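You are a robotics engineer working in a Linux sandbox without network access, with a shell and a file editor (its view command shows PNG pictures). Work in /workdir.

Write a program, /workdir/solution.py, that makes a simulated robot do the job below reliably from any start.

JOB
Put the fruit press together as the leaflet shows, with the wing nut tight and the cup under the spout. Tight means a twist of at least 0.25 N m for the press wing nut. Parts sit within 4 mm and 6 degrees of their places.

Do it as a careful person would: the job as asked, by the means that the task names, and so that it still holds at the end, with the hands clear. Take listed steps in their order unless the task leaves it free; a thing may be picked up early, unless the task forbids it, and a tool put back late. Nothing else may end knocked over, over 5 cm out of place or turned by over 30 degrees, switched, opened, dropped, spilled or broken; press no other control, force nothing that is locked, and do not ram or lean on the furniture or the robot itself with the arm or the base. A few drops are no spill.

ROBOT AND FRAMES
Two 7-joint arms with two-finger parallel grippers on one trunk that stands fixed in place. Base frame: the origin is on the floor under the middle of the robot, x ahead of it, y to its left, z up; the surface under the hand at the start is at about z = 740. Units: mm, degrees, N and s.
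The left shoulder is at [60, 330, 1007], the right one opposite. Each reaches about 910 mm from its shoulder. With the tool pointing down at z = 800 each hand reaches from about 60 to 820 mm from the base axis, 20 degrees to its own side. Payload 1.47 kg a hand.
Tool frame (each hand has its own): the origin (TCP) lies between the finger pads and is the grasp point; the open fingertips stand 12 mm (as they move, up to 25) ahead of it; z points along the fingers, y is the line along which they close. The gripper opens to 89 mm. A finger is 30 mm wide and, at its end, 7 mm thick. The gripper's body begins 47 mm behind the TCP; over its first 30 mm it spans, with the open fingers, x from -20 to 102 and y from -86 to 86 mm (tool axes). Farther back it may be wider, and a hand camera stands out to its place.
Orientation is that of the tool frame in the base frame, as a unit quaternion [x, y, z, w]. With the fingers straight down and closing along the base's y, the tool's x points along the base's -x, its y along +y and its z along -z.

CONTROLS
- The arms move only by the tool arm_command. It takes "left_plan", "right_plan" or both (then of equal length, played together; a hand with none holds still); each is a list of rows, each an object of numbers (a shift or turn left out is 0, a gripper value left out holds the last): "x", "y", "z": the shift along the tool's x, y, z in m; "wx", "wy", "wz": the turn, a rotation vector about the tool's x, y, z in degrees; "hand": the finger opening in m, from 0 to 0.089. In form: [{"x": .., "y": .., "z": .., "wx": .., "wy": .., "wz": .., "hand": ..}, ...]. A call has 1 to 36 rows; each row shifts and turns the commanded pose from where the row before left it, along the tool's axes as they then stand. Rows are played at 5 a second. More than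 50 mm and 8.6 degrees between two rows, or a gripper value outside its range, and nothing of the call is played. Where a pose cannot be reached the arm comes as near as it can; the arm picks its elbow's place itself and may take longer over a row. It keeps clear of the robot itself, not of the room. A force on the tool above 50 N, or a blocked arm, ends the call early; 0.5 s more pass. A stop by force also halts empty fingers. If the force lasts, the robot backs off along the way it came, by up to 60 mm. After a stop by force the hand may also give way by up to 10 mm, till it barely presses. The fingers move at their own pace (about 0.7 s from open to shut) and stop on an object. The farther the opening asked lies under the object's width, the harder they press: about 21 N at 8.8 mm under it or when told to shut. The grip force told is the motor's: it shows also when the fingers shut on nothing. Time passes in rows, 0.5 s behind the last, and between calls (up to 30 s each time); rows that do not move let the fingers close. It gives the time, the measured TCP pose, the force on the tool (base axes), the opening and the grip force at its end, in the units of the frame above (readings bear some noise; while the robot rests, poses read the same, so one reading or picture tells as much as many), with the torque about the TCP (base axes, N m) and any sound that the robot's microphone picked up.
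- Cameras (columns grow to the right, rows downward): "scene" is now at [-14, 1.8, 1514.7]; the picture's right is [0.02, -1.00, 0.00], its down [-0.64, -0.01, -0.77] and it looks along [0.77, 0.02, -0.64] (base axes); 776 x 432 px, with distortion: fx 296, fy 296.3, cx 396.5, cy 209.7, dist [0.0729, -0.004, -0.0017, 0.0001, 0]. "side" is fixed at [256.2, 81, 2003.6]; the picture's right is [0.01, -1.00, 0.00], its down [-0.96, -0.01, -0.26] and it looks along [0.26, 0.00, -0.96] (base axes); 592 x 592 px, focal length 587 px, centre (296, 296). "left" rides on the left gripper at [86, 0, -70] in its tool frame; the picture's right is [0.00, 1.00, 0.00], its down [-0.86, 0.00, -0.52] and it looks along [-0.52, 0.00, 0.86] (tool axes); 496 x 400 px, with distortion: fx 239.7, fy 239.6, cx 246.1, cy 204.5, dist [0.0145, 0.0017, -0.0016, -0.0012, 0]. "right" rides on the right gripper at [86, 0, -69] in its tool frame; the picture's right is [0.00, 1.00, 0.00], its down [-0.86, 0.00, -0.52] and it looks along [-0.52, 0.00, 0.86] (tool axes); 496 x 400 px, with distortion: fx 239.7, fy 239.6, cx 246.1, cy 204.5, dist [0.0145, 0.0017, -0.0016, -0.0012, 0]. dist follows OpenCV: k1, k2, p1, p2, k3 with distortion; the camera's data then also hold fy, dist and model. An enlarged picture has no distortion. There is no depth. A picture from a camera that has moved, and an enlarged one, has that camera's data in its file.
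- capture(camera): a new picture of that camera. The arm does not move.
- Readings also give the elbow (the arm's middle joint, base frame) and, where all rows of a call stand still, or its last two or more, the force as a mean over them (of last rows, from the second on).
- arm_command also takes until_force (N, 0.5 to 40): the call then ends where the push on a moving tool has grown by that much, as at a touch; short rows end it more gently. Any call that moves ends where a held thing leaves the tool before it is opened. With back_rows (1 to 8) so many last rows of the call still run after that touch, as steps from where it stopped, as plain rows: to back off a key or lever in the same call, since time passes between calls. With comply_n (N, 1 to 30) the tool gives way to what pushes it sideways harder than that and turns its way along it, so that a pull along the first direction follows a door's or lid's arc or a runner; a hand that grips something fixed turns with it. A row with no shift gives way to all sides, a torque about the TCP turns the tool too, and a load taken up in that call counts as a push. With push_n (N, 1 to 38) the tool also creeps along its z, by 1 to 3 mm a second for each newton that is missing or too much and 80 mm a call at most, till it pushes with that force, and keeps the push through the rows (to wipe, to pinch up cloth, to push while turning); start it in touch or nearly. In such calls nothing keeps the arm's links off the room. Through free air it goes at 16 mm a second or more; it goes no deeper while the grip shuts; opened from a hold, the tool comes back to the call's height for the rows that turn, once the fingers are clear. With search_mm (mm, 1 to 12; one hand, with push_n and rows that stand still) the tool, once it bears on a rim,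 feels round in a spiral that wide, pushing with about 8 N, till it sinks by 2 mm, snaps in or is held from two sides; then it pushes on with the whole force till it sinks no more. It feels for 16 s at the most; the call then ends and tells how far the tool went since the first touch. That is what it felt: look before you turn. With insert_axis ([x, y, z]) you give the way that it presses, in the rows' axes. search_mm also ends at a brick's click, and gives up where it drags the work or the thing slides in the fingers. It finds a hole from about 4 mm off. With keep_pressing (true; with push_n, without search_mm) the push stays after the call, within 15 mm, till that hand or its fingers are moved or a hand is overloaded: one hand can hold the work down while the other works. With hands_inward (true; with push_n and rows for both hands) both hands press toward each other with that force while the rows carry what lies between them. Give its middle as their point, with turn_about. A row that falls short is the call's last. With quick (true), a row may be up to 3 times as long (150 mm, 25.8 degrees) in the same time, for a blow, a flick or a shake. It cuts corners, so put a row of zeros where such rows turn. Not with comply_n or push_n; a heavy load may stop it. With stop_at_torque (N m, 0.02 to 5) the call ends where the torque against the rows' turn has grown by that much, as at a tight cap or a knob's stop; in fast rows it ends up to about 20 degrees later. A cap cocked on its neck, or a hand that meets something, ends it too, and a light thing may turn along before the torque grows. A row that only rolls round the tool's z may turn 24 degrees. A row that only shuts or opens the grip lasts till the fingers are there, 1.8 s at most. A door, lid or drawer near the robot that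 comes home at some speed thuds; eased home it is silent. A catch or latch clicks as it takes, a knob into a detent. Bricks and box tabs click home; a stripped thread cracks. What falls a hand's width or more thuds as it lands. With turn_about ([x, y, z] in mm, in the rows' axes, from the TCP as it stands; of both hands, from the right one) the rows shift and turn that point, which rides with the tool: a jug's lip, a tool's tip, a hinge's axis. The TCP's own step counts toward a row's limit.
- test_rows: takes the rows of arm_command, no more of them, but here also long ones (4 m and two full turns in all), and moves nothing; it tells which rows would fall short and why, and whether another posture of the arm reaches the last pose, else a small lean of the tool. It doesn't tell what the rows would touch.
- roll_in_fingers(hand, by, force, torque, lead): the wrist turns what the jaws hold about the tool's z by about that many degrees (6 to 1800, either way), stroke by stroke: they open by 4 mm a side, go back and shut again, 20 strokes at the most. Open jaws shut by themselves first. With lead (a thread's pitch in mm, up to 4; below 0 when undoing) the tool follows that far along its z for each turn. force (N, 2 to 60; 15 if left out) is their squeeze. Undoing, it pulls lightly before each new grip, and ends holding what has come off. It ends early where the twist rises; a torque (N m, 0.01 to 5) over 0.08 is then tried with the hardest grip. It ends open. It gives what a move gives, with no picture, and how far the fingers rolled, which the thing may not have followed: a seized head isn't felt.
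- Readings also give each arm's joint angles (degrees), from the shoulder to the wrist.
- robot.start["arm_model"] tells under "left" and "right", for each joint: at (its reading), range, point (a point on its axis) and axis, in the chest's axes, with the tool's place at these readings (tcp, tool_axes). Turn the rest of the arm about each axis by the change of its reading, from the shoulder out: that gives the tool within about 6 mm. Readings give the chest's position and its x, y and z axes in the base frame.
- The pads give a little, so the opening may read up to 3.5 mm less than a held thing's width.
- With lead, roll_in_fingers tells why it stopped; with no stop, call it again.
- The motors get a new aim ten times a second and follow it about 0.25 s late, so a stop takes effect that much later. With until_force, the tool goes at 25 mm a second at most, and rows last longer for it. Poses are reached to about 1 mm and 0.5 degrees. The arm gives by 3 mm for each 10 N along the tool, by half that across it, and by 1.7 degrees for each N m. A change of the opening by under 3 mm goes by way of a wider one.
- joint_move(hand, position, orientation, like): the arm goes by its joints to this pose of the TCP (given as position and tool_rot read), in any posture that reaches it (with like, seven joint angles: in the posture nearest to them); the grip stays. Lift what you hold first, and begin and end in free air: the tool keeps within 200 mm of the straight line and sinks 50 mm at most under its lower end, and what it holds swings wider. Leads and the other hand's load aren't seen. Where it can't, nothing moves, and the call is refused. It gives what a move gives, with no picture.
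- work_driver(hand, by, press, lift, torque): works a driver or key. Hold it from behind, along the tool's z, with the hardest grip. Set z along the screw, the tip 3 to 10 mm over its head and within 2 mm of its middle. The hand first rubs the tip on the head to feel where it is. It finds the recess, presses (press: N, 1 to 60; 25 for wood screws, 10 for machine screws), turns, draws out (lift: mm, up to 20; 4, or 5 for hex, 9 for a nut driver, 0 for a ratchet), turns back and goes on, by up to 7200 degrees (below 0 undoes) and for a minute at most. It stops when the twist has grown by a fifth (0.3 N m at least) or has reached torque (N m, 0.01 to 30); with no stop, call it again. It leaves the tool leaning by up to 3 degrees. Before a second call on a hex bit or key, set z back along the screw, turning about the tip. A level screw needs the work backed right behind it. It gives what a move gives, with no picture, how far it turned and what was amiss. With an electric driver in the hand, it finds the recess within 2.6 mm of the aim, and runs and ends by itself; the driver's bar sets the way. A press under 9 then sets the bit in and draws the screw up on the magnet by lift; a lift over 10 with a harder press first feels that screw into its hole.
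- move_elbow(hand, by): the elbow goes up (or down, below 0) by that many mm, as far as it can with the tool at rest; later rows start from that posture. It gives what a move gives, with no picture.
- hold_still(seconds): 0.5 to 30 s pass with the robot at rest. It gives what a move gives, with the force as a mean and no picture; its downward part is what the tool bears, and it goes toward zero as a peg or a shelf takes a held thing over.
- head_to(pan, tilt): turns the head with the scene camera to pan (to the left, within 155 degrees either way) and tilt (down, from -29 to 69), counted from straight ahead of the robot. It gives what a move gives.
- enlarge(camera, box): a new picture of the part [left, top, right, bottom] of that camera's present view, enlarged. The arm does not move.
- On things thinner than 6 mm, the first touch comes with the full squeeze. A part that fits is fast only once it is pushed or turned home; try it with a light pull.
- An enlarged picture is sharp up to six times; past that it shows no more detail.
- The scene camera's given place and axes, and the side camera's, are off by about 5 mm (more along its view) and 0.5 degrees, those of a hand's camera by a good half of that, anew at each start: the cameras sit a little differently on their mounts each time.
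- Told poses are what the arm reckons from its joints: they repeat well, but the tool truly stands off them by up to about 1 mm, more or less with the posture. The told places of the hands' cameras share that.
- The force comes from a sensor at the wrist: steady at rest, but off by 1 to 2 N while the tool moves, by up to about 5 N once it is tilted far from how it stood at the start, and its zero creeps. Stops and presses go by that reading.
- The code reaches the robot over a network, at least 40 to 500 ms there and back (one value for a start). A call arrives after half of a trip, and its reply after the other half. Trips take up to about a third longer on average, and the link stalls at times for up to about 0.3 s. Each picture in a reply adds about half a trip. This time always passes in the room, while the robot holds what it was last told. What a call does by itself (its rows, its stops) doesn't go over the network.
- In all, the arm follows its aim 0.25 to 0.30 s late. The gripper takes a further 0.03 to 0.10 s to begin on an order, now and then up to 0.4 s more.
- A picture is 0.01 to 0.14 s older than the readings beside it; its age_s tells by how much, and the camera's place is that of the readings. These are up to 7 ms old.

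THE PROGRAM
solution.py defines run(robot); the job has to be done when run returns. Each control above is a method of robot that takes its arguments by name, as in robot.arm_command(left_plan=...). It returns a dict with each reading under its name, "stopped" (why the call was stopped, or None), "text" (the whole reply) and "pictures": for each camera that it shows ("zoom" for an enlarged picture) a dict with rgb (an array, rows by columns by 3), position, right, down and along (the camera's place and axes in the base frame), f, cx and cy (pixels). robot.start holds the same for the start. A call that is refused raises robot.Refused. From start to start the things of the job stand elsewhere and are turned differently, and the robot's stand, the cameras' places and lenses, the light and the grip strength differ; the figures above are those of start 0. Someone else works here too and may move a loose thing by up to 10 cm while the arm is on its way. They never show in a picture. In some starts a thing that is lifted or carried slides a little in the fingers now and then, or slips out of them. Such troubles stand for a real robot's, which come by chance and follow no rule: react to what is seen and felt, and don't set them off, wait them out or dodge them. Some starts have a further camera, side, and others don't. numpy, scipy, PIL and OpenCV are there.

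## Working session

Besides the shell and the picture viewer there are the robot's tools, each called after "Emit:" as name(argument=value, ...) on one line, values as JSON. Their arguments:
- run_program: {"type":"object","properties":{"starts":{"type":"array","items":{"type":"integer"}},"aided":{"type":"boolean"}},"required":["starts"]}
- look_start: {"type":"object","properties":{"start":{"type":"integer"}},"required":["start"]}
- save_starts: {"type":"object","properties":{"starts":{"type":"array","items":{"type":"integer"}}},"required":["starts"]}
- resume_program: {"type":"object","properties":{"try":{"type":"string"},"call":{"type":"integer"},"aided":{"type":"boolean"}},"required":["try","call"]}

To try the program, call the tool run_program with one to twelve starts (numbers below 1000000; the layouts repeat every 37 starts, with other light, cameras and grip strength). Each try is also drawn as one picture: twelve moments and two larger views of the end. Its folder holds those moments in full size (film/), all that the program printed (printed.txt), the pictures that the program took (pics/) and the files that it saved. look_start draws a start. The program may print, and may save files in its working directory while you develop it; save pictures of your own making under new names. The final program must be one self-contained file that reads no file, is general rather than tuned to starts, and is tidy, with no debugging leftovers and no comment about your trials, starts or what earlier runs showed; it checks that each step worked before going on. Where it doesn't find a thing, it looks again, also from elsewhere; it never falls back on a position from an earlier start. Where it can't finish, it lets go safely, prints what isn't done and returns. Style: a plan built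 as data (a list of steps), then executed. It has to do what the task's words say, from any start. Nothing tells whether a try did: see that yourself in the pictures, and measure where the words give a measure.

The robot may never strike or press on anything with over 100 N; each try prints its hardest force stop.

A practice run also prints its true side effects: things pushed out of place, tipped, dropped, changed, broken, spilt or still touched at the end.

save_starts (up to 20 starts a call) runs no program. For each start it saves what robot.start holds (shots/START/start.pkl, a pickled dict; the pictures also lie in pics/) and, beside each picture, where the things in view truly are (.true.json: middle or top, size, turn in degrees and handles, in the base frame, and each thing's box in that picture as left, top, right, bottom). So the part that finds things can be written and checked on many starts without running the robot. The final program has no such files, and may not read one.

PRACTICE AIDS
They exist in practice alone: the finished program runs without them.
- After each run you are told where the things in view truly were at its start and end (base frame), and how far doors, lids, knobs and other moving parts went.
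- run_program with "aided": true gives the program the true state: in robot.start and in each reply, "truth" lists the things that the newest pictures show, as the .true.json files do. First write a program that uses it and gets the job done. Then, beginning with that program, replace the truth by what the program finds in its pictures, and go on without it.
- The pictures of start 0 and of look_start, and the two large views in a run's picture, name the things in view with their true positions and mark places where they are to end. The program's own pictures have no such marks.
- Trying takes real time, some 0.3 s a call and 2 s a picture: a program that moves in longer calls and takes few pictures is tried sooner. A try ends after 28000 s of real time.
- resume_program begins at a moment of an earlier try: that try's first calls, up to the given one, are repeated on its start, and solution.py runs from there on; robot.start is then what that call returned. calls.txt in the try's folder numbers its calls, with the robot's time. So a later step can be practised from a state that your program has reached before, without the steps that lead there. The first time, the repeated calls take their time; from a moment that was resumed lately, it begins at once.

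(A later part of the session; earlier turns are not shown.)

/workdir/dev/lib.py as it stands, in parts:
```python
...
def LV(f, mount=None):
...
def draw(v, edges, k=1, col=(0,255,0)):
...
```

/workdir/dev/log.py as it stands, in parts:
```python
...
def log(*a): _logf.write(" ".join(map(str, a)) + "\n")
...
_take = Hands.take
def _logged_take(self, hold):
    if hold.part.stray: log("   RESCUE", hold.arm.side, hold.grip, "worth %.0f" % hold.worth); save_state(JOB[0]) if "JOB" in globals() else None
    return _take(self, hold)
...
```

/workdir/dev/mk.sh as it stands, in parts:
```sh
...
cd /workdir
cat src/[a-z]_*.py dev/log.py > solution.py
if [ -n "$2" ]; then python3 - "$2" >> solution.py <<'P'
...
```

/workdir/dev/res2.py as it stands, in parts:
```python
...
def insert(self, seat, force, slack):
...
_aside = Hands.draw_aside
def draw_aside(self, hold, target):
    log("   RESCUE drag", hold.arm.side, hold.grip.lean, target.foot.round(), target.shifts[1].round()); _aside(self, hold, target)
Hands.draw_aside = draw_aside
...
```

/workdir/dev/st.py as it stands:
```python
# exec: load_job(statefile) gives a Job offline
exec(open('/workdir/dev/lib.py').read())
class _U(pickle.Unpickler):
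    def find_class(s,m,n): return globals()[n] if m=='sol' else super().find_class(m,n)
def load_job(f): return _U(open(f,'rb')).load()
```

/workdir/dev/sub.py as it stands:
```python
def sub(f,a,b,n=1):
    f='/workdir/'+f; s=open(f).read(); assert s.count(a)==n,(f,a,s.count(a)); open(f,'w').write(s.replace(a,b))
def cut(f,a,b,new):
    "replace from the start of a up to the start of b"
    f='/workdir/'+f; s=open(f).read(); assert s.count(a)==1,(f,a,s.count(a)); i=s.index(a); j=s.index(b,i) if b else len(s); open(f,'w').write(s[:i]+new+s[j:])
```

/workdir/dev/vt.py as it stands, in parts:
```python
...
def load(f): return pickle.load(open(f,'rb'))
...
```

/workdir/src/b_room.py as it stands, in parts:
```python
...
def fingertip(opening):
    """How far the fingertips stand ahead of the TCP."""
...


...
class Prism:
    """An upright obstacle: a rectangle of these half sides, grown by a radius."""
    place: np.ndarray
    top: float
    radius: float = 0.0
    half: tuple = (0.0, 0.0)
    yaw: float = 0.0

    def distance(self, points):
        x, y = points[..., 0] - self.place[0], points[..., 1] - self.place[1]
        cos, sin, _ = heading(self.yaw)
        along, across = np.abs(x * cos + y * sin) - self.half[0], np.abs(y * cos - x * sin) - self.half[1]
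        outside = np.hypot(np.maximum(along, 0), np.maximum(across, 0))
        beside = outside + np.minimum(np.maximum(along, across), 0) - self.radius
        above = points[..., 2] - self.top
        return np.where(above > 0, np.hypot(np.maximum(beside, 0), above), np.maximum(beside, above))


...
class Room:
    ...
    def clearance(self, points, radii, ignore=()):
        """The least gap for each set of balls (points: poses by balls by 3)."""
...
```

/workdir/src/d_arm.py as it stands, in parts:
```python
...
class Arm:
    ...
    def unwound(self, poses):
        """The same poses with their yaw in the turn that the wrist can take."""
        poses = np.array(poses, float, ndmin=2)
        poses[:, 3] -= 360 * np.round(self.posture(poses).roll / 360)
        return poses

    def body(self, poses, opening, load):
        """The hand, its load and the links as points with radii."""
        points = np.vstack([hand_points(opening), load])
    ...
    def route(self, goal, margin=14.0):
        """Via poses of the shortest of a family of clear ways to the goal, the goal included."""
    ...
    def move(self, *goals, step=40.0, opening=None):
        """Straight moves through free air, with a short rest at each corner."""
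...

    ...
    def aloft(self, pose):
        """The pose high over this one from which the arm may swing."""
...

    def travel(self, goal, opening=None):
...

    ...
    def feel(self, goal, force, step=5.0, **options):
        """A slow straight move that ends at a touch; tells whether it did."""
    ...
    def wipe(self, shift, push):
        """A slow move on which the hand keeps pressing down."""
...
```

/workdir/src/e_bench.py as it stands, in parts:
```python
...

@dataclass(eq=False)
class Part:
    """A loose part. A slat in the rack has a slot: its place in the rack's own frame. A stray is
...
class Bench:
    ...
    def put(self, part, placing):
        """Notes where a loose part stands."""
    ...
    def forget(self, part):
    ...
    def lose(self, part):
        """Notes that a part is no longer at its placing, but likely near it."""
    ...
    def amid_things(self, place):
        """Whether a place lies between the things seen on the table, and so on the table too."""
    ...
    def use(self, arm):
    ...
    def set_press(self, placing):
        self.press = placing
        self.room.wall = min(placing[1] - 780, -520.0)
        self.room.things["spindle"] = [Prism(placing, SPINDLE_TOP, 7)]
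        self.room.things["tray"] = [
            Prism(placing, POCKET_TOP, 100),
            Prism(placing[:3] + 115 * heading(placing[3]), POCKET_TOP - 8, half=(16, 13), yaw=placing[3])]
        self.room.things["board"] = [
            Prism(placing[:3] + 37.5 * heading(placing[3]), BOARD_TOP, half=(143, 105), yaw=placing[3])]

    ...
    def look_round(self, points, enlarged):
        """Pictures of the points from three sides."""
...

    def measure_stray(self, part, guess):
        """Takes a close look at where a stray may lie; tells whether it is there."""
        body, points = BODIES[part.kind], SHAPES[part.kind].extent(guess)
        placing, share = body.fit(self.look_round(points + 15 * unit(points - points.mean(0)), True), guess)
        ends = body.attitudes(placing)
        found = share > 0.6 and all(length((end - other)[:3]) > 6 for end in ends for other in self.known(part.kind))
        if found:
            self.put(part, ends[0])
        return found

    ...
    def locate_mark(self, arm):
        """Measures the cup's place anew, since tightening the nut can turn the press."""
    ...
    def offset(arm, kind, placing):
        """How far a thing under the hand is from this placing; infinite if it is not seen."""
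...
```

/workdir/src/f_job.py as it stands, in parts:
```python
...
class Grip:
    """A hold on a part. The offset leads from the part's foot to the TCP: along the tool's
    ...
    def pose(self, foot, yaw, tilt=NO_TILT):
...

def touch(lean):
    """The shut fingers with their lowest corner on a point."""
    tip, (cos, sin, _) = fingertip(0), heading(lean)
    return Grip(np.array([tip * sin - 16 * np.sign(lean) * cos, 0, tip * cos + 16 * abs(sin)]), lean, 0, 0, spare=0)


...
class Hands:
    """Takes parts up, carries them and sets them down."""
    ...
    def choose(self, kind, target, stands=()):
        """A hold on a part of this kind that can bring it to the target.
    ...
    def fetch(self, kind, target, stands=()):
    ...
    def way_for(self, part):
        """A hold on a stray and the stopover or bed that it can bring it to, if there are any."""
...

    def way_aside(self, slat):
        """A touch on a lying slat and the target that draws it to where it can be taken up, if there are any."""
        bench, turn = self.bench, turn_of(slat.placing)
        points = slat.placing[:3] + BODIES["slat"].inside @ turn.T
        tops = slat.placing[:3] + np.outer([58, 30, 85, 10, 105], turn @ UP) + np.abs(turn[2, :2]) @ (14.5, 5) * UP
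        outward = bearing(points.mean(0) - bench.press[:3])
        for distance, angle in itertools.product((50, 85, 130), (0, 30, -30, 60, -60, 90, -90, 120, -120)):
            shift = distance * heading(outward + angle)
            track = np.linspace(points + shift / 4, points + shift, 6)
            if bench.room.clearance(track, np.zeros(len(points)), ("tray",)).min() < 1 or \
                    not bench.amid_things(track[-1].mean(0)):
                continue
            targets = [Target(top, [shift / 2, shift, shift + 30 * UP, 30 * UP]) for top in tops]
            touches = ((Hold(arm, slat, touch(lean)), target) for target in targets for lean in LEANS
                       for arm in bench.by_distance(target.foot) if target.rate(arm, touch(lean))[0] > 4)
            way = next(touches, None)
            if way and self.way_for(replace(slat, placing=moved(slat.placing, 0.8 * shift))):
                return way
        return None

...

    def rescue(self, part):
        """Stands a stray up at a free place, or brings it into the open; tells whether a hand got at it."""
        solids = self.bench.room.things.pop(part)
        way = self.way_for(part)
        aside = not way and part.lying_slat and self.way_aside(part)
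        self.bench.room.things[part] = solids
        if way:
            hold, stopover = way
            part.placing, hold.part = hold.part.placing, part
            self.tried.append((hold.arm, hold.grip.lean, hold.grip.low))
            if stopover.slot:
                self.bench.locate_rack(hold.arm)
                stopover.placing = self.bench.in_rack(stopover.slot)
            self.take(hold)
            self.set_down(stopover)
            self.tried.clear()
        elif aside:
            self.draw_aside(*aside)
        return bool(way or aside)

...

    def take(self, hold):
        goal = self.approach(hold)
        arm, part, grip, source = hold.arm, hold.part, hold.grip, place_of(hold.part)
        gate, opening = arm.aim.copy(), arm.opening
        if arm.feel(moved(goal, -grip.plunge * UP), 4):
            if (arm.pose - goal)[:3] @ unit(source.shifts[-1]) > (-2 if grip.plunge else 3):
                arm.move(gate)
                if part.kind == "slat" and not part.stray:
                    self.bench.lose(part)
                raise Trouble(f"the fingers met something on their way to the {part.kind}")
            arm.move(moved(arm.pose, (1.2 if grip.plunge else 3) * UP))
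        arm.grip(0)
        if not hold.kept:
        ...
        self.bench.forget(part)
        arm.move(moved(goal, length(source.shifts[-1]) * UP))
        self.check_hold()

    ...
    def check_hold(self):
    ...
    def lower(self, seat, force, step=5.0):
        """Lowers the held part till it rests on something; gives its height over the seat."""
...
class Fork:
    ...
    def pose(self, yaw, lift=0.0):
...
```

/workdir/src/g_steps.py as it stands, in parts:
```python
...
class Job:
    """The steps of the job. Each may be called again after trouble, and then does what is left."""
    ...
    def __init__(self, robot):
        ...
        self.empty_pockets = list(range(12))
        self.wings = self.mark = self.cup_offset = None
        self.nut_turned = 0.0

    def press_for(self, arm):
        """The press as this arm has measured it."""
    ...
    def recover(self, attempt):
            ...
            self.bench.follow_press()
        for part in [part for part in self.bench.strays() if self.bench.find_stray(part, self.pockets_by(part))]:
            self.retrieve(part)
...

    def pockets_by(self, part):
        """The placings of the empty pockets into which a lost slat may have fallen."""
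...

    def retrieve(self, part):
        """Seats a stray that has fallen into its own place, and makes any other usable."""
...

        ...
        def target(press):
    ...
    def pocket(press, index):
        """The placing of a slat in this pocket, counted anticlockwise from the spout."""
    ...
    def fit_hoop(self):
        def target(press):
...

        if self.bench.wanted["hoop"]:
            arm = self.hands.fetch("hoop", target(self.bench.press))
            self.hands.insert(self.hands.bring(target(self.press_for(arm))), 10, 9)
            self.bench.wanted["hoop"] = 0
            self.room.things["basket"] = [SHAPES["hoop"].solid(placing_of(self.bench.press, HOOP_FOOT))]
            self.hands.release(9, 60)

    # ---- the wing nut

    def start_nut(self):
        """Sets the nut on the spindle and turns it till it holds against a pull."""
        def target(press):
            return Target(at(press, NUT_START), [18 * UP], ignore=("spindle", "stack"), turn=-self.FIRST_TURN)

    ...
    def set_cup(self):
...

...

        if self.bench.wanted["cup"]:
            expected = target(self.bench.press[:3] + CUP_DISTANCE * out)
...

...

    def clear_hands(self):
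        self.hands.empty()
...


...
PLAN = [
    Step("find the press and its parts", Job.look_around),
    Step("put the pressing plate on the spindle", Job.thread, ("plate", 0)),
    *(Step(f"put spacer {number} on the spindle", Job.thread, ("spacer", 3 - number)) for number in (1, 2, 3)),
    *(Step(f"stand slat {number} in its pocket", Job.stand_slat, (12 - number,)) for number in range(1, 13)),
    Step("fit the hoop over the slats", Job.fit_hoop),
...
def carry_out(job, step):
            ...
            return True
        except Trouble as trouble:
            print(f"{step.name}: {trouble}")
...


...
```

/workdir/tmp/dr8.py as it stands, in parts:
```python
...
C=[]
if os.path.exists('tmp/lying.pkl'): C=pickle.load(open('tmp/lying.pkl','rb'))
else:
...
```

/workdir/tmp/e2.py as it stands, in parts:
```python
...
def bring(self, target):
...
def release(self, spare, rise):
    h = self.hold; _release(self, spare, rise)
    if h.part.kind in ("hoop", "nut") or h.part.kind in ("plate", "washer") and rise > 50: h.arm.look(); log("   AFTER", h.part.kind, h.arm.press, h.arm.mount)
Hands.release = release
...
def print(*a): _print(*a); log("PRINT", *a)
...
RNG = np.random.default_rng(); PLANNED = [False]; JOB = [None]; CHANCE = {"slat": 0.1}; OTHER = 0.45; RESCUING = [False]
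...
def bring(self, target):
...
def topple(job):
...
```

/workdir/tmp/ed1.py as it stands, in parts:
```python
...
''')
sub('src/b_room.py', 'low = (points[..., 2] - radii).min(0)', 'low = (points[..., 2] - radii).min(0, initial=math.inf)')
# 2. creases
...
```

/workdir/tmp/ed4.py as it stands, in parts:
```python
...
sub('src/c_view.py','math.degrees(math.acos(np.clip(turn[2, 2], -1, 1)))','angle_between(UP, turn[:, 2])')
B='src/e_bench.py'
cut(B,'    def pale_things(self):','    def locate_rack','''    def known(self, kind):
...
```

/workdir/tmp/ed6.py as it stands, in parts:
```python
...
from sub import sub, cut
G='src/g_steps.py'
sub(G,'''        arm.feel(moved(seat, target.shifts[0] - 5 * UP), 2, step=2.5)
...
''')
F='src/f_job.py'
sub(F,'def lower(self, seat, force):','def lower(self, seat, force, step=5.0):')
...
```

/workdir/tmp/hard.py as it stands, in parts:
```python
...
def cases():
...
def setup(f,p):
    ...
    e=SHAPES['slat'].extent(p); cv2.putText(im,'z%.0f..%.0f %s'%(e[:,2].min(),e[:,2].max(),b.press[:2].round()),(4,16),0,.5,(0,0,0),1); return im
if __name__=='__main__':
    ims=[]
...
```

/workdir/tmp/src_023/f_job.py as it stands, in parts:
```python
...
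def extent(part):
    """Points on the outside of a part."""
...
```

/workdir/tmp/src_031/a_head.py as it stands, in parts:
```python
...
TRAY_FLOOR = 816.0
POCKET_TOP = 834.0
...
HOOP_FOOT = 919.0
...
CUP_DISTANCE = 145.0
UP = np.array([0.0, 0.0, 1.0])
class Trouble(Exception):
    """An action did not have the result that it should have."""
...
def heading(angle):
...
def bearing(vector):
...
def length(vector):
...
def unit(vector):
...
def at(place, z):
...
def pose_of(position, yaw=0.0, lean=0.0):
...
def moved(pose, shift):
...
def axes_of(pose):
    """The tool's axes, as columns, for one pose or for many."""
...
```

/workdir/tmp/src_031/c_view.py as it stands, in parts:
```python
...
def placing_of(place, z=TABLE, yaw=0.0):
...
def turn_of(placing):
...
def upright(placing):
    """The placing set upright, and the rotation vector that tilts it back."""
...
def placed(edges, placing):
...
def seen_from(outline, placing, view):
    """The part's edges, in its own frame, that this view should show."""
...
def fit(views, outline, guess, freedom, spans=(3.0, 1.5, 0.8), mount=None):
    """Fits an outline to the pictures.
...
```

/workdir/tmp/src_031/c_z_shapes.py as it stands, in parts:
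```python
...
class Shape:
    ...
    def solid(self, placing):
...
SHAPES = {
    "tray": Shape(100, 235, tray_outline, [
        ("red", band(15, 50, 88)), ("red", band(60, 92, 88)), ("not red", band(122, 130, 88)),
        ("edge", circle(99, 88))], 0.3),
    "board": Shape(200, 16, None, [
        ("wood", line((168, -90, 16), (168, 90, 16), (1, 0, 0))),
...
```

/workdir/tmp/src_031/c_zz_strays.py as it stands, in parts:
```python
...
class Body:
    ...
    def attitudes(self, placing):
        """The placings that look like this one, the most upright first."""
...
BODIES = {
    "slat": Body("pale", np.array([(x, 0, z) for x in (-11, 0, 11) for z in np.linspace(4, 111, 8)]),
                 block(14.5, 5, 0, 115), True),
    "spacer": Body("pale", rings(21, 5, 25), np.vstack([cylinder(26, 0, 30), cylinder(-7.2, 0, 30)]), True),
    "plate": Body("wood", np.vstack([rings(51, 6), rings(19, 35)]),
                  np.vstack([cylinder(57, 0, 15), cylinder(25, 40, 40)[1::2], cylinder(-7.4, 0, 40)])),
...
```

View /workdir/tmp/s.png

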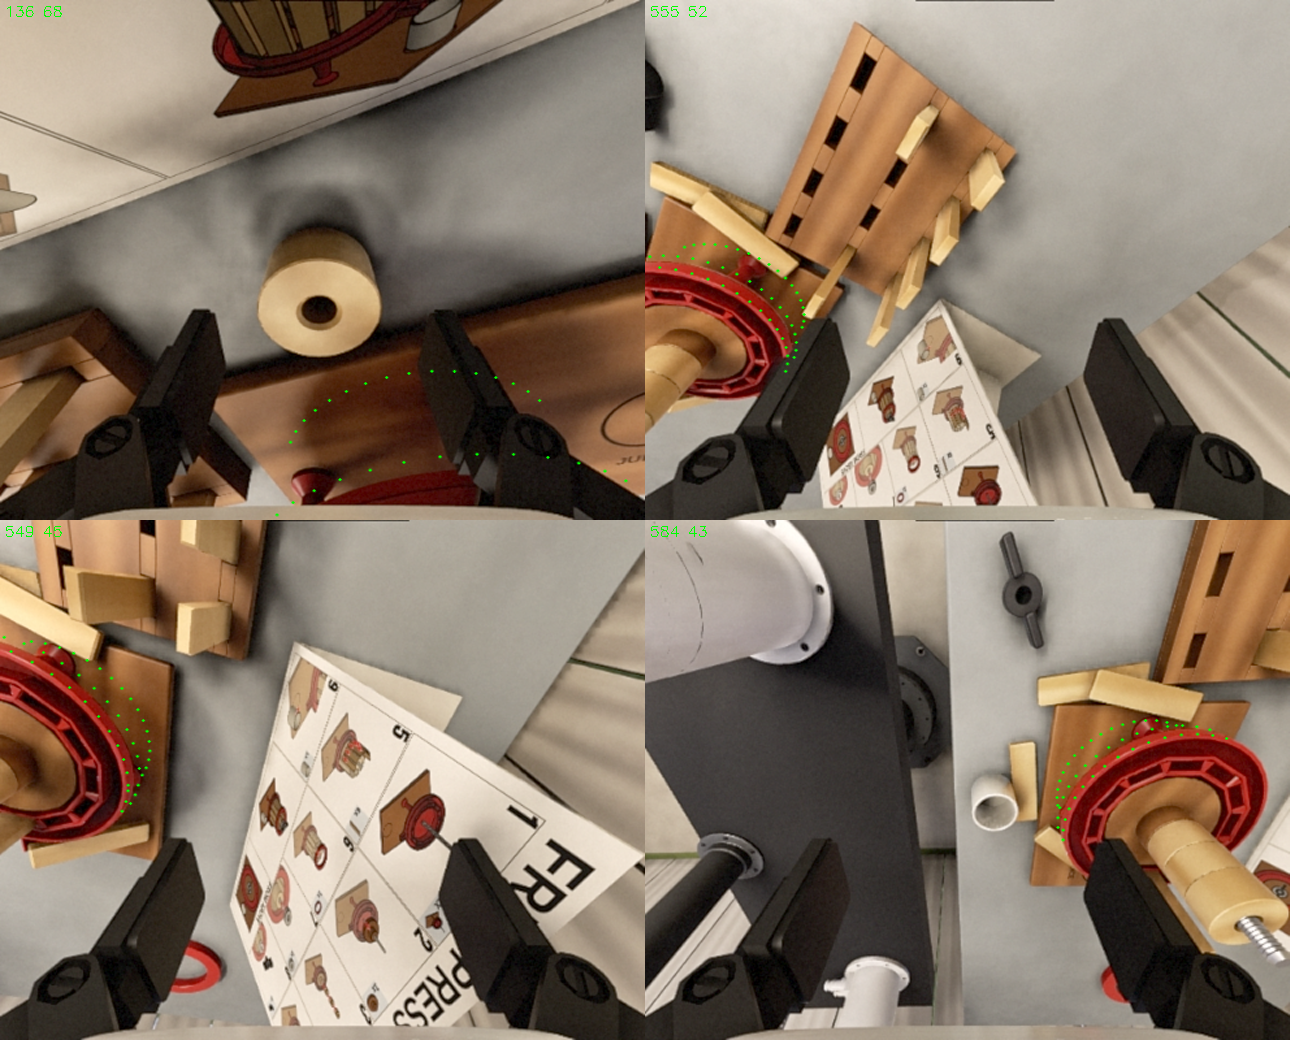

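```bash
cd /workdir && python3 - <<'E'
import sys; sys.path.insert(0,'dev')
from sub import *
sub('src/b_room.py','''    yaw: float = 0.0

    def distance(self, points):
        x, y''','''    yaw: float = 0.0
    bottom: float = 0.0

    def distance(self, points):
        x, y''')
sub('src/b_room.py','''        above = points[..., 2] - self.top
''','''        above = np.maximum(points[..., 2] - self.top, self.bottom - points[..., 2])
''')
sub('src/e_bench.py','''            Prism(placing, POCKET_TOP, 100),
''','''            Prism(placing, POCKET_TOP, 100, bottom=TRAY_FLOOR - 12), Prism(placing, TRAY_FLOOR, 84),
''')
cut('src/f_job.py','''def touch(lean):''','''@dataclass
class Target:''','''def touches(points):
    """Poses in which the shut fingers have their lowest corner on one of the points."""
    poses = []
    for lean in (0, 20, -20, 38, -38, 50):
        tip, (cos, sin, _) = fingertip(0), heading(lean)
        grip = Grip(np.array([tip * sin - 16 * np.sign(lean) * cos, 0, tip * cos + 16 * abs(sin)]), lean, 0, 0)
        poses += [grip.pose(point, yaw) for point in points for yaw in range(0, 360, 20)]
    return np.array(poses)


''')
cut('src/f_job.py','''    def way_aside(self, slat):''','''    def rescue(self, part):''','''    def drags(self, slat):
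        """Arms with the ways of their shut fingers that draw a lying slat aside; the shortest first."""
        bench, turn = self.bench, turn_of(slat.placing)
        points = slat.placing[:3] + BODIES["slat"].inside @ turn.T
        crest = slat.placing[:3] + np.abs(turn[2, :2]) @ (14.5, 5) * UP
        tops = [crest + along * turn[:, 2] + across * at(turn[:, 0], 0)
                for along in (58, 32, 83, 8, 107) for across in (0, 9, -9)]
        options = []
        for arm in bench.arms:
            poses = arm.unwound(touches(tops))
            ways = np.stack([poses - np.c_[45 * axes_of(poses)[..., 2], np.zeros((len(poses), 3))], poses], 1)
            merit = arm.merit(ways, 0)
            order = np.argsort(length(poses[:, :3] - points.mean(0)) / 4 - merit)
            options.append((arm, ways[order[merit[order] > 0]][:80]))
        least = min(1.0, bench.room.clearance(points[None], np.zeros(len(points)), ("tray",))[0] - 1)
        outward = bearing(points.mean(0) - bench.press[:3])
        for distance, angle in itertools.product((50, 85, 130), sorted(range(-120, 121, 12), key=abs)):
            shift = distance * heading(outward + angle)
            track = np.linspace(points, points + shift, 8)
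            if bench.room.clearance(track, np.zeros(len(points)), ("tray",)).min() > least \\
                    and bench.amid_things(track[-1].mean(0)):
                for arm, ways in options:
                    ways = np.hstack([ways[:, :1], np.linspace(ways[:, 1], moved(ways[:, 1], shift), 3, axis=1)])
                    merit = arm.merit(ways, 0) if len(ways) else []
                    yield from ((arm, way) for way in ways[np.argsort(merit)[-1:]] if np.max(merit) > 0)

    def way_aside(self, slat):
        """A drag after which a hand can take the slat up, or else the longest, if there is any."""
        drag = None
        for drag in self.drags(slat):
            if self.way_for(replace(slat, placing=moved(slat.placing, 0.8 * (drag[1][-1] - drag[1][1])[:3]))):
                break
        return drag

    def draw_aside(self, slat, arm, way):
        """Presses the fingertips on a lying slat and draws it along."""
        gate, touch, _, end = way
        self.bench.use(arm).travel(gate, 0)
        self.bench.lose(slat)
        if arm.feel(touch + 0.4 * (touch - gate), 3):
            arm.wipe((end - touch)[:3], 5)
        arm.move(arm.aim + gate - touch)

''')
sub('src/f_job.py','''            self.draw_aside(*aside)''','''            self.draw_aside(part, *aside)''')
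sub('dev/res2.py','''def draw_aside(self, hold, target):
    log("   RESCUE drag", hold.arm.side, hold.grip.lean, target.foot.round(), target.shifts[1].round()); _aside(self, hold, target)''','''def draw_aside(self, slat, arm, way):
    log("   RESCUE drag", arm.side, way[1].round(), (way[-1] - way[1])[:2].round()); _aside(self, slat, arm, way)''')
E
cat > tmp/hard2.py <<'E'
exec(open('/workdir/tmp/hard.py').read().split("if __name__")[0])
from multiprocessing import Pool
C=cases()+[c for k,c in enumerate(pickle.load(open('tmp/lying.pkl','rb'))) if k in (0,6,13,21,24)]
def plan(k):
    f,p=C[k]; job,b,H,slat=setup(f,BODIES['slat'].attitudes(p)[0]); t=time.time(); b.set_press(b.press)
    if k>=6:
        for q in list(b.parts):
            if q.kind in('slat','spacer','plate'): b.forget(q)
        b.room.things['stack']=[Prism(b.press,946,26)]; b.room.things['basket']=[SHAPES['slat'].solid(job.pocket(b.press,i)) for i in range(12)]
    for q in b.parts:
        if q in b.room.things: b.put(q,q.placing)
    way=H.way_for(slat); msg='way %s %s'%(way[0].arm.side,way[0].grip.lean) if way else 'none'
    if not way and (d:=H.way_aside(slat)):
        arm,w=d; sh=(w[-1]-w[1])[:3]; b.put(slat,slat.placing)
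        arm.aim=arm.aloft(w[0]); arm.opening=0; arm.other.aim=pose_of(at(arm.other.shoulder+300*heading(arm.other.sign*65.),1200),arm.other.sign*65,-15)
        try: arm.route(w[0]); ok='route'
        except Trouble: ok='NO ROUTE'
        b.forget(slat)
        msg='drag %s %s %s %s then %s'%(arm.side,w[1].round(),sh.round(),ok,bool(H.way_for(replace(slat,placing=moved(slat.placing,.8*sh)))))
    print(k,p[:3].round(),'%.0fs'%(time.time()-t),msg,flush=True)
with Pool(2) as P: P.map(plan,range(len(C)),1)
E
time python3 tmp/hard2.py 2>&1 | sort -n
```

```text
0 [676.  67. 763.] 7s drag right [ 704.   73.  797. -100.   50.    0.] [ 42. -27.   0.] route then True
1 [327.  61. 745.] 15s drag left [ 305.  168.  780. -100.  -38.    0.] [-7. 85.  0.] route then True
2 [539.  -4. 759.] 5s drag left [532.  11. 796. -80.  20.   0.] [ 19. -46.   0.] route then True
3 [326. 234. 745.] 47s drag left [407. 255. 780.  80.  38.   0.] [-50.   2.   0.] route then True
4 [433. -24. 761.] 6s drag left [ 346.   36.  796. -100.   38.    0.] [-25. -43.   0.] route then True
5 [379. 243. 758.] 1s way right 62
6 [586. -80. 744.] 5s drag left [588.  10. 778.  60.  50.   0.] [ 2. 50.  0.] route then True
7 [482. 326. 763.] 4s drag left [378. 326. 787.  60.  38.   0.] [-25.  43.   0.] route then True
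8 [740. 169. 762.] 4s drag left [703. 272. 796. -80. -38.   0.] [44. 23.  0.] route then True
9 [436. 151. 762.] 5s drag left [532. 195. 797. -80.  38.   0.] [ 34. -36.   0.] route then True
10 [390. 168. 746.] 28s drag left [425. 174. 781.  60.  38.   0.] [-128.   20.    0.] route then True
real	1m8.123s
user	2m1.787s
sys	0m3.870s
```

```bash
cd /workdir && python3 - <<'E'
import sys; sys.path.insert(0,'dev')
from sub import *
sub('src/f_job.py','''            poses = arm.unwound(touches(tops))
''','''            poses = arm.unwound([pose for pose in touches(tops) if (arm, pose[4]) not in self.tried])
''')
sub('src/f_job.py','''        gate, touch, _, end = way
        self.bench.use(arm).travel(gate, 0)
        self.bench.lose(slat)
''','''        gate, touch, _, end = way
        self.tried.append((arm, touch[4]))
        self.bench.use(arm).travel(gate, 0)
        self.bench.lose(slat)
''')
sub('src/f_job.py','''    return np.array(poses)


''','''    return poses


''')
E
cat > tmp/hp.py <<'E'
exec(open('/workdir/dev/st.py').read())
import re
ims=[]
for d in sorted(_g.glob('runs/0[2-9]*')):
    L=open(d+'/log.txt').read()
    for m in re.finditer(r"#(\d+) capture[^\n]*\n +AFTER hoop \[(.*?)\] \[(.*?)\]",L):
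        press,mount=np.array(m.group(2).split(),float),np.array(m.group(3).split(),float)
        v=LV(d+'/p%03d.pkl'%int(m.group(1)),mount); g=placing_of(press,HOOP_FOOT); out=[]
        for dz,t in ((0,0),(6,4)):
            p,s,_=fit([v],hoop_outline,g+[0,0,dz,0,t,0],(3,3,5,0,4,4),(5,3,1.5,0.8)); out.append('%s %.2f'%((p-g)[[0,1,2,4,5]].round(1),s))
        print(d[5:],*out,len(seen_from(hoop_outline,g,v))); ims.append(draw(v,placed(seen_from(hoop_outline,g,v),g)))
cv2.imwrite('tmp/s.png',np.hstack(ims[-3:]))
E
python3 tmp/hp.py
```

```text
023_start40 [ 0.1  0.9  1.   0.2 -0. ] 0.46 [-0.8  0.3  7.1  4.7 -0.8] 0.39 197
023_start43 [ 1.2 -0.9  1.9 -0.1 -1.5] 0.56 [0.2 0.4 6.2 4.  2.3] 0.37 192
023_start45 [0.8 1.6 0.9 0.2 0.3] 0.48 [0.8 1.6 0.9 0.2 0.3] 0.49 190
023_start50 [0.8 0.3 1.9 0.8 1.6] 0.51 [-1.3 -0.7  5.3  6.  -1.6] 0.30 197
031_start82 [0.1 1.9 0.7 0.  0.5] 0.52 [0.2 1.9 0.7 0.1 0.5] 0.50 184
031_start85 [0. 0. 0. 0. 0.] 0.00 [0. 0. 6. 4. 0.] 0.00 0
031_start85 [-0.2 -1.3 -0.8 -0.1  0.6] 0.54 [-1.4  0.2  3.1  2.   0.8] 0.38 197
```

View /workdir/tmp/s.png

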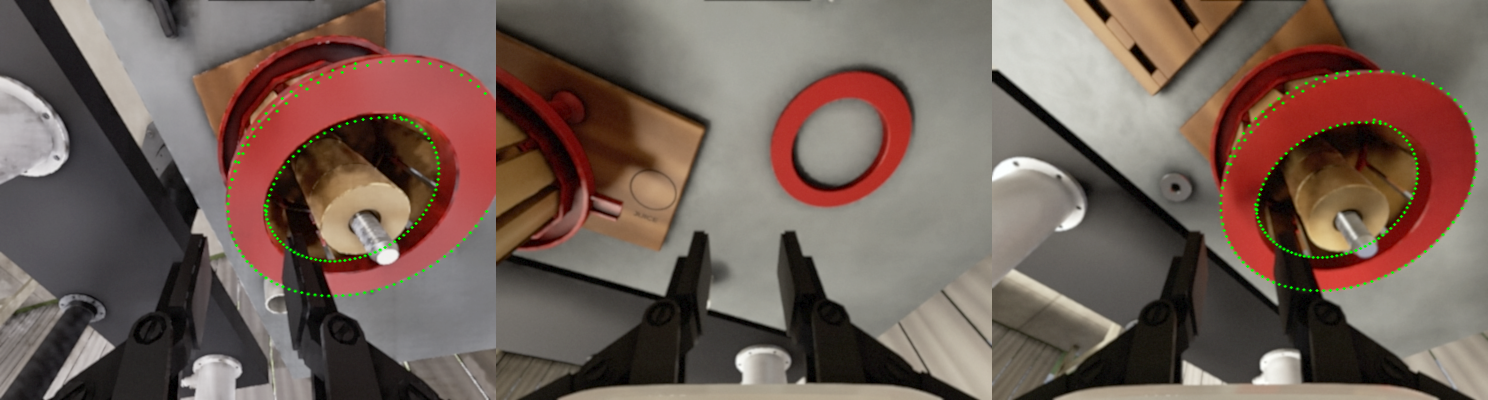

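```bash
cd /workdir && python3 - <<'E'
import sys; sys.path.insert(0,'dev')
from sub import *
cut('src/e_bench.py','''    def measure_stray(self, part, guess):''','''        found = share > 0.6''','''    def inspect(self, kind, guess):
        """The placing of a part in any attitude as seen from three sides, and the share of its edges found."""
        points = SHAPES[kind].extent(guess)
        return BODIES[kind].fit(self.look_round(points + 15 * unit(points - points.mean(0)), True), guess)

    def measure_stray(self, part, guess):
        """Takes a close look at where a stray may lie; tells whether it is there."""
        placing, share = self.inspect(part.kind, guess)
        ends = BODIES[part.kind].attitudes(placing)
''')
cut('src/g_steps.py','''        if self.bench.wanted["hoop"]:''','''    # ---- the wing nut''','''        arm = self.hands.fetch("hoop", target(self.bench.press))
        self.hands.insert(self.hands.bring(target(self.press_for(arm))), 10, 9)
        self.hands.release(9, 60)
        seat = placing_of(self.bench.press, HOOP_FOOT)
        placing, share = self.bench.inspect("hoop", seat)
        if share < 0.4 or placing[2] > HOOP_FOOT + 3.5 or length(upright(placing)[1]) > 3:
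            self.bench.lose(Part("hoop", placing))
            raise Trouble("the hoop does not sit on the slats")
        self.bench.wanted["hoop"] = 0
        self.room.things["basket"] = [SHAPES["hoop"].solid(seat)]

''')
cut('src/g_steps.py','''        if self.bench.wanted["cup"]:''','''    def clear_hands(self):''','''        hold = self.hands.choose("cup", target(self.bench.press[:3] + CUP_DISTANCE * out))
        arm = hold.arm
        if self.mark is not None and length((hold.part.placing - self.mark)[:2]) < 20:
            hold.part.stray = True
            self.hands.take(hold, 1.2)
        else:
            self.mark = self.bench.locate_mark(arm)
            self.hands.take(hold)
            self.hands.lower(moved(self.hands.bring(target(self.mark)), 24 * out), 2, step=2.5)
            arm.move(np.r_[arm.aim[:2], arm.pose[2] + 1.2, arm.aim[3:]])
        seat = np.r_[hold.grip.pose(self.mark, arm.aim[3])[:2], arm.aim[2:]]
        if arm.feel(seat, 4):
            self.hands.check_hold()
            arm.move(moved(seat, 24 * out), moved(seat, 24 * out + 30 * UP))
            raise Trouble("the cup does not go under the spout")
        arm.feel(moved(seat, -4 * UP), 2, step=1.5)
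        self.hands.release(24, 40)
        if length(self.bench.offset(arm, "cup", self.mark)) > 2.5:
            self.bench.lose(Part("cup", self.mark))
            raise Trouble("the cup is not on its ring")
        self.room.things["cup"] = [SHAPES["cup"].solid(self.mark)]

''')
sub('src/g_steps.py','self.wings = self.mark = self.cup_offset = None','self.wings = self.mark = None')
cut('src/g_steps.py','''    def pockets_by(self, part):''','''    def retrieve(self''','''    def seats_by(self, part):
        """The seats that a lost part was so near to that it may have fallen into them."""
        seats = {"slat": [self.pocket(self.bench.press, index) for index in self.empty_pockets],
                 "hoop": [placing_of(self.bench.press, HOOP_FOOT)], "cup": [] if self.mark is None else [self.mark]}
        return [seat for seat in seats.get(part.kind, ()) if length((seat - part.placing)[:2]) < 30]

''')
sub('src/g_steps.py','self.pockets_by(part)','self.seats_by(part)')
sub('src/g_steps.py','except Trouble as trouble:','except (Trouble, ValueError) as trouble:')
sub('src/f_job.py','''    def take(self, hold):
''','''    def take(self, hold, rise=None):
''')
sub('src/f_job.py','''arm.move(moved(goal, length(source.shifts[-1]) * UP))''','''arm.move(moved(goal, (rise or length(source.shifts[-1])) * UP))''')
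sub('dev/log.py','''def _logged_take(self, hold):''','''def _logged_take(self, hold, *a):''')
sub('dev/log.py','''_take(self, hold)
''','''_take(self, hold, *a)
''')
sub('dev/e.py','''if h.part.kind in ("hoop", "nut") or''','''if h.part.kind in ("nut",) or''')
E
cat >> dev/res2.py <<'E'
E
cat > dev/res3.py <<'E'
# practice: whole job with the hoop and the cup let go badly, and one slat toppled beside the tray
CHANCE["slat"] = 0.0; OTHER = 0.0; ONCE = set()
_insert0 = Hands.insert
def insert(self, seat, force, slack):
    arm = self.hold.arm
    if self.hold.part.kind == "hoop" and "hoop" not in ONCE:
        ONCE.add("hoop"); d = RNG.uniform(3, 9) * heading(RNG.uniform(0, 360)); arm.move(moved(arm.aim, d)); arm.feel(moved(seat, d + 15 * UP), 5); log("DROP hoop", d.round()); return
    return _insert0(self, seat, force, slack)
Hands.insert = insert
_release1 = Hands.release
def release(self, spare, rise):
    arm = self.hold.arm
    if self.hold.part.kind == "cup" and "cup" not in ONCE:
        ONCE.add("cup"); d = RNG.uniform(4, 14) * heading(self.bench.press[3] + RNG.uniform(-50, 50)); arm.move(moved(arm.aim, d + 1.5 * UP)); log("DROP cup", d.round())
    return _release1(self, spare, rise)
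Hands.release = release
_stand = Job.stand_slat
def stand_slat(job, left):
    if left in (7, 3, 1) and left not in ONCE: ONCE.add(left); topple(job); raise Trouble("toppled")
    return _stand(job, left)
for s in PLAN:
    if s.action is _stand: s.action = stand_slat
run = _whole
E
(cat dev/e.py dev/inj.py; echo "_whole = run"; cat dev/res2.py dev/res3.py) > tmp/e2.py && dev/mk.sh tmp/e2.py; cat dev/dryall.sh
```

```text
#!/bin/bash
cd /workdir; export OMP_NUM_THREADS=1 OPENBLAS_NUM_THREADS=1
(timeout 560 python3 dev/dry.py $1 $2 0 2 4 6 7 8 10 12 14 16 > tmp/d1.txt 2>&1 &  timeout 560 python3 dev/dry.py $1 $2 1 3 5 9 11 13 15 17 18 19 > tmp/d2.txt 2>&1; wait); sort -n tmp/d1.txt tmp/d2.txt
```

Emit:
run_program(starts=[77,86], aided=true)

```text
start 77: the program ran to its end; ended at 891 s after 291 calls; force stops 0; side effects: press slat7 is still touched; picture: runs/033_start77/film.png
truly, at the start (base frame, mm): fruit press base middle [449.0, 78.0, 857.0], turned -91.0 degrees; press slat middle [466.0, 453.0, 803.0], turned -89.0 degrees; press slat middle [467.0, 393.0, 803.0], turned -89.0 degrees; press slat middle [468.0, 333.0, 803.0], turned -89.0 degrees; press slat middle [470.0, 273.0, 803.0], turned -89.0 degrees; press slat middle [532.0, 455.0, 803.0], turned -89.0 degrees; press slat middle [533.0, 395.0, 803.0], turned -89.0 degrees; press slat middle [534.0, 335.0, 803.0], turned -89.0 degrees; press slat middle [536.0, 275.0, 803.0], turned -89.0 degrees; press slat middle [598.0, 456.0, 803.0], turned -89.0 degrees; press slat middle [599.0, 396.0, 803.0], turned -89.0 degrees; press slat middle [600.0, 336.0, 803.0], turned -89.0 degrees; press slat middle [602.0, 276.0, 803.0], turned -89.0 degrees; pressing plate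 middle [348.0, -361.0, 760.0], turned -86.0 degrees; spacer block middle [479.0, -144.0, 755.0], turned 70.0 degrees; spacer block middle [379.0, -131.0, 755.0], turned -54.0 degrees
truly, at the end (base frame, mm): fruit press base middle [449.0, 78.0, 857.0], turned -91.0 degrees; press slat middle [519.0, 114.0, 873.0], turned 89.0 degrees; press slat middle [484.0, 55.0, 873.0], turned -151.0 degrees; press slat middle [449.0, 45.0, 873.0], turned 0.0 degrees; press slat middle [509.0, 80.0, 873.0], turned 60.0 degrees; press slat middle [450.0, 186.0, 873.0], turned 179.0 degrees; press slat middle [510.0, 149.0, 873.0], turned 120.0 degrees; press slat middle [553.0, 203.0, 797.0], turned 87.0 degrees; press slat middle [485.0, 176.0, 873.0], turned -31.0 degrees; press slat middle [598.0, 456.0, 803.0], turned -89.0 degrees; press slat middle [599.0, 396.0, 803.0], turned -89.0 degrees; press slat middle [414.0, 177.0, 873.0], turned 30.0 degrees; press slat middle [602.0, 276.0, 803.0], turned -89.0 degrees; pressing plate middle [449.0, 116.0, 836.0], turned -116.0 degrees; spacer block middle [450.0, 115.0, 901.0], turned 180.0 degrees; spacer block middle [450.0, 116.0, 871.0], turned 115.0 degrees
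stand slat 5 in its pocket: toppled
stand slat 9 in its pocket: toppled
stand slat 9 in its pocket: the slat slipped out of the fingers
stand slat 9 in its pocket: the left hand has no clear way to [323. 494. 790.  90.  13.  -0.]
stand slat 9 in its pocket: there is no room to leave the slat
stand slat 9 in its pocket: there is no room to leave the slat
stand slat 9 in its pocket: there is no room to leave the slat
stand slat 9 in its pocket: there is no room to leave the slat
GAVE UP stand slat 9 in its pocket

start 86: the program ran to its end; ended at 1130 s after 549 calls; force stops 0; side effects: none; picture: runs/033_start86/film.png
truly, at the start (base frame, mm): fruit press base middle [460.0, 272.0, 857.0], turned -90.0 degrees; press slat middle [399.0, 661.0, 803.0], turned -81.0 degrees; press slat middle [408.0, 602.0, 803.0], turned -81.0 degrees; press slat middle [418.0, 543.0, 803.0], turned -81.0 degrees; press slat middle [428.0, 484.0, 803.0], turned -81.0 degrees; press slat middle [464.0, 672.0, 803.0], turned -81.0 degrees; press slat middle [474.0, 613.0, 803.0], turned -81.0 degrees; press slat middle [483.0, 554.0, 803.0], turned -81.0 degrees; press slat middle [493.0, 495.0, 803.0], turned -81.0 degrees; press slat middle [529.0, 683.0, 803.0], turned -81.0 degrees; press slat middle [539.0, 624.0, 803.0], turned -81.0 degrees; press slat middle [549.0, 565.0, 803.0], turned -81.0 degrees; press slat middle [558.0, 505.0, 803.0], turned -81.0 degrees; pressing plate middle [410.0, -10.0, 760.0], turned -6.0 degrees; spacer block middle [616.0, 135.0, 755.0], turned 73.0 degrees; spacer block middle [292.0, 87.0, 755.0], turned -163.0 degrees
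truly, at the end (base frame, mm): fruit press base middle [460.0, 272.0, 857.0], turned -90.0 degrees; press slat middle [496.0, 371.0, 873.0], turned -30.0 degrees; press slat middle [521.0, 275.0, 873.0], turned -120.0 degrees; press slat middle [496.0, 249.0, 873.0], turned -150.0 degrees; press slat middle [460.0, 240.0, 873.0], turned 180.0 degrees; press slat middle [399.0, 346.0, 873.0], turned -120.0 degrees; press slat middle [460.0, 380.0, 873.0], turned 180.0 degrees; press slat middle [521.0, 344.0, 873.0], turned 120.0 degrees; press slat middle [530.0, 309.0, 873.0], turned 90.0 degrees; press slat middle [529.0, 683.0, 803.0], turned -81.0 degrees; press slat middle [610.0, 255.0, 745.0], turned -173.0 degrees; press slat middle [390.0, 310.0, 873.0], turned 90.0 degrees; press slat middle [425.0, 371.0, 873.0], turned -150.0 degrees; pressing plate middle [460.0, 311.0, 836.0], turned 145.0 degrees; spacer block middle [461.0, 310.0, 931.0], turned 93.0 degrees; spacer block middle [460.0, 311.0, 901.0], turned 37.0 degrees
put spacer 1 on the spindle: the spacer has been moved
stand slat 5 in its pocket: toppled
stand slat 5 in its pocket: the fingers met something on their way to the slat
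stand slat 9 in its pocket: toppled
stand slat 11 in its pocket: toppled
stand slat 11 in its pocket: the slat does not find its seat
stand slat 11 in its pocket: the slat does not find its seat
stand slat 11 in its pocket: the slat does not find its seat
stand slat 11 in its pocket: the slat does not find its seat
stand slat 11 in its pocket: the slat does not find its seat
stand slat 11 in its pocket: the slat is not where it was
GAVE UP stand slat 11 in its pocket
```

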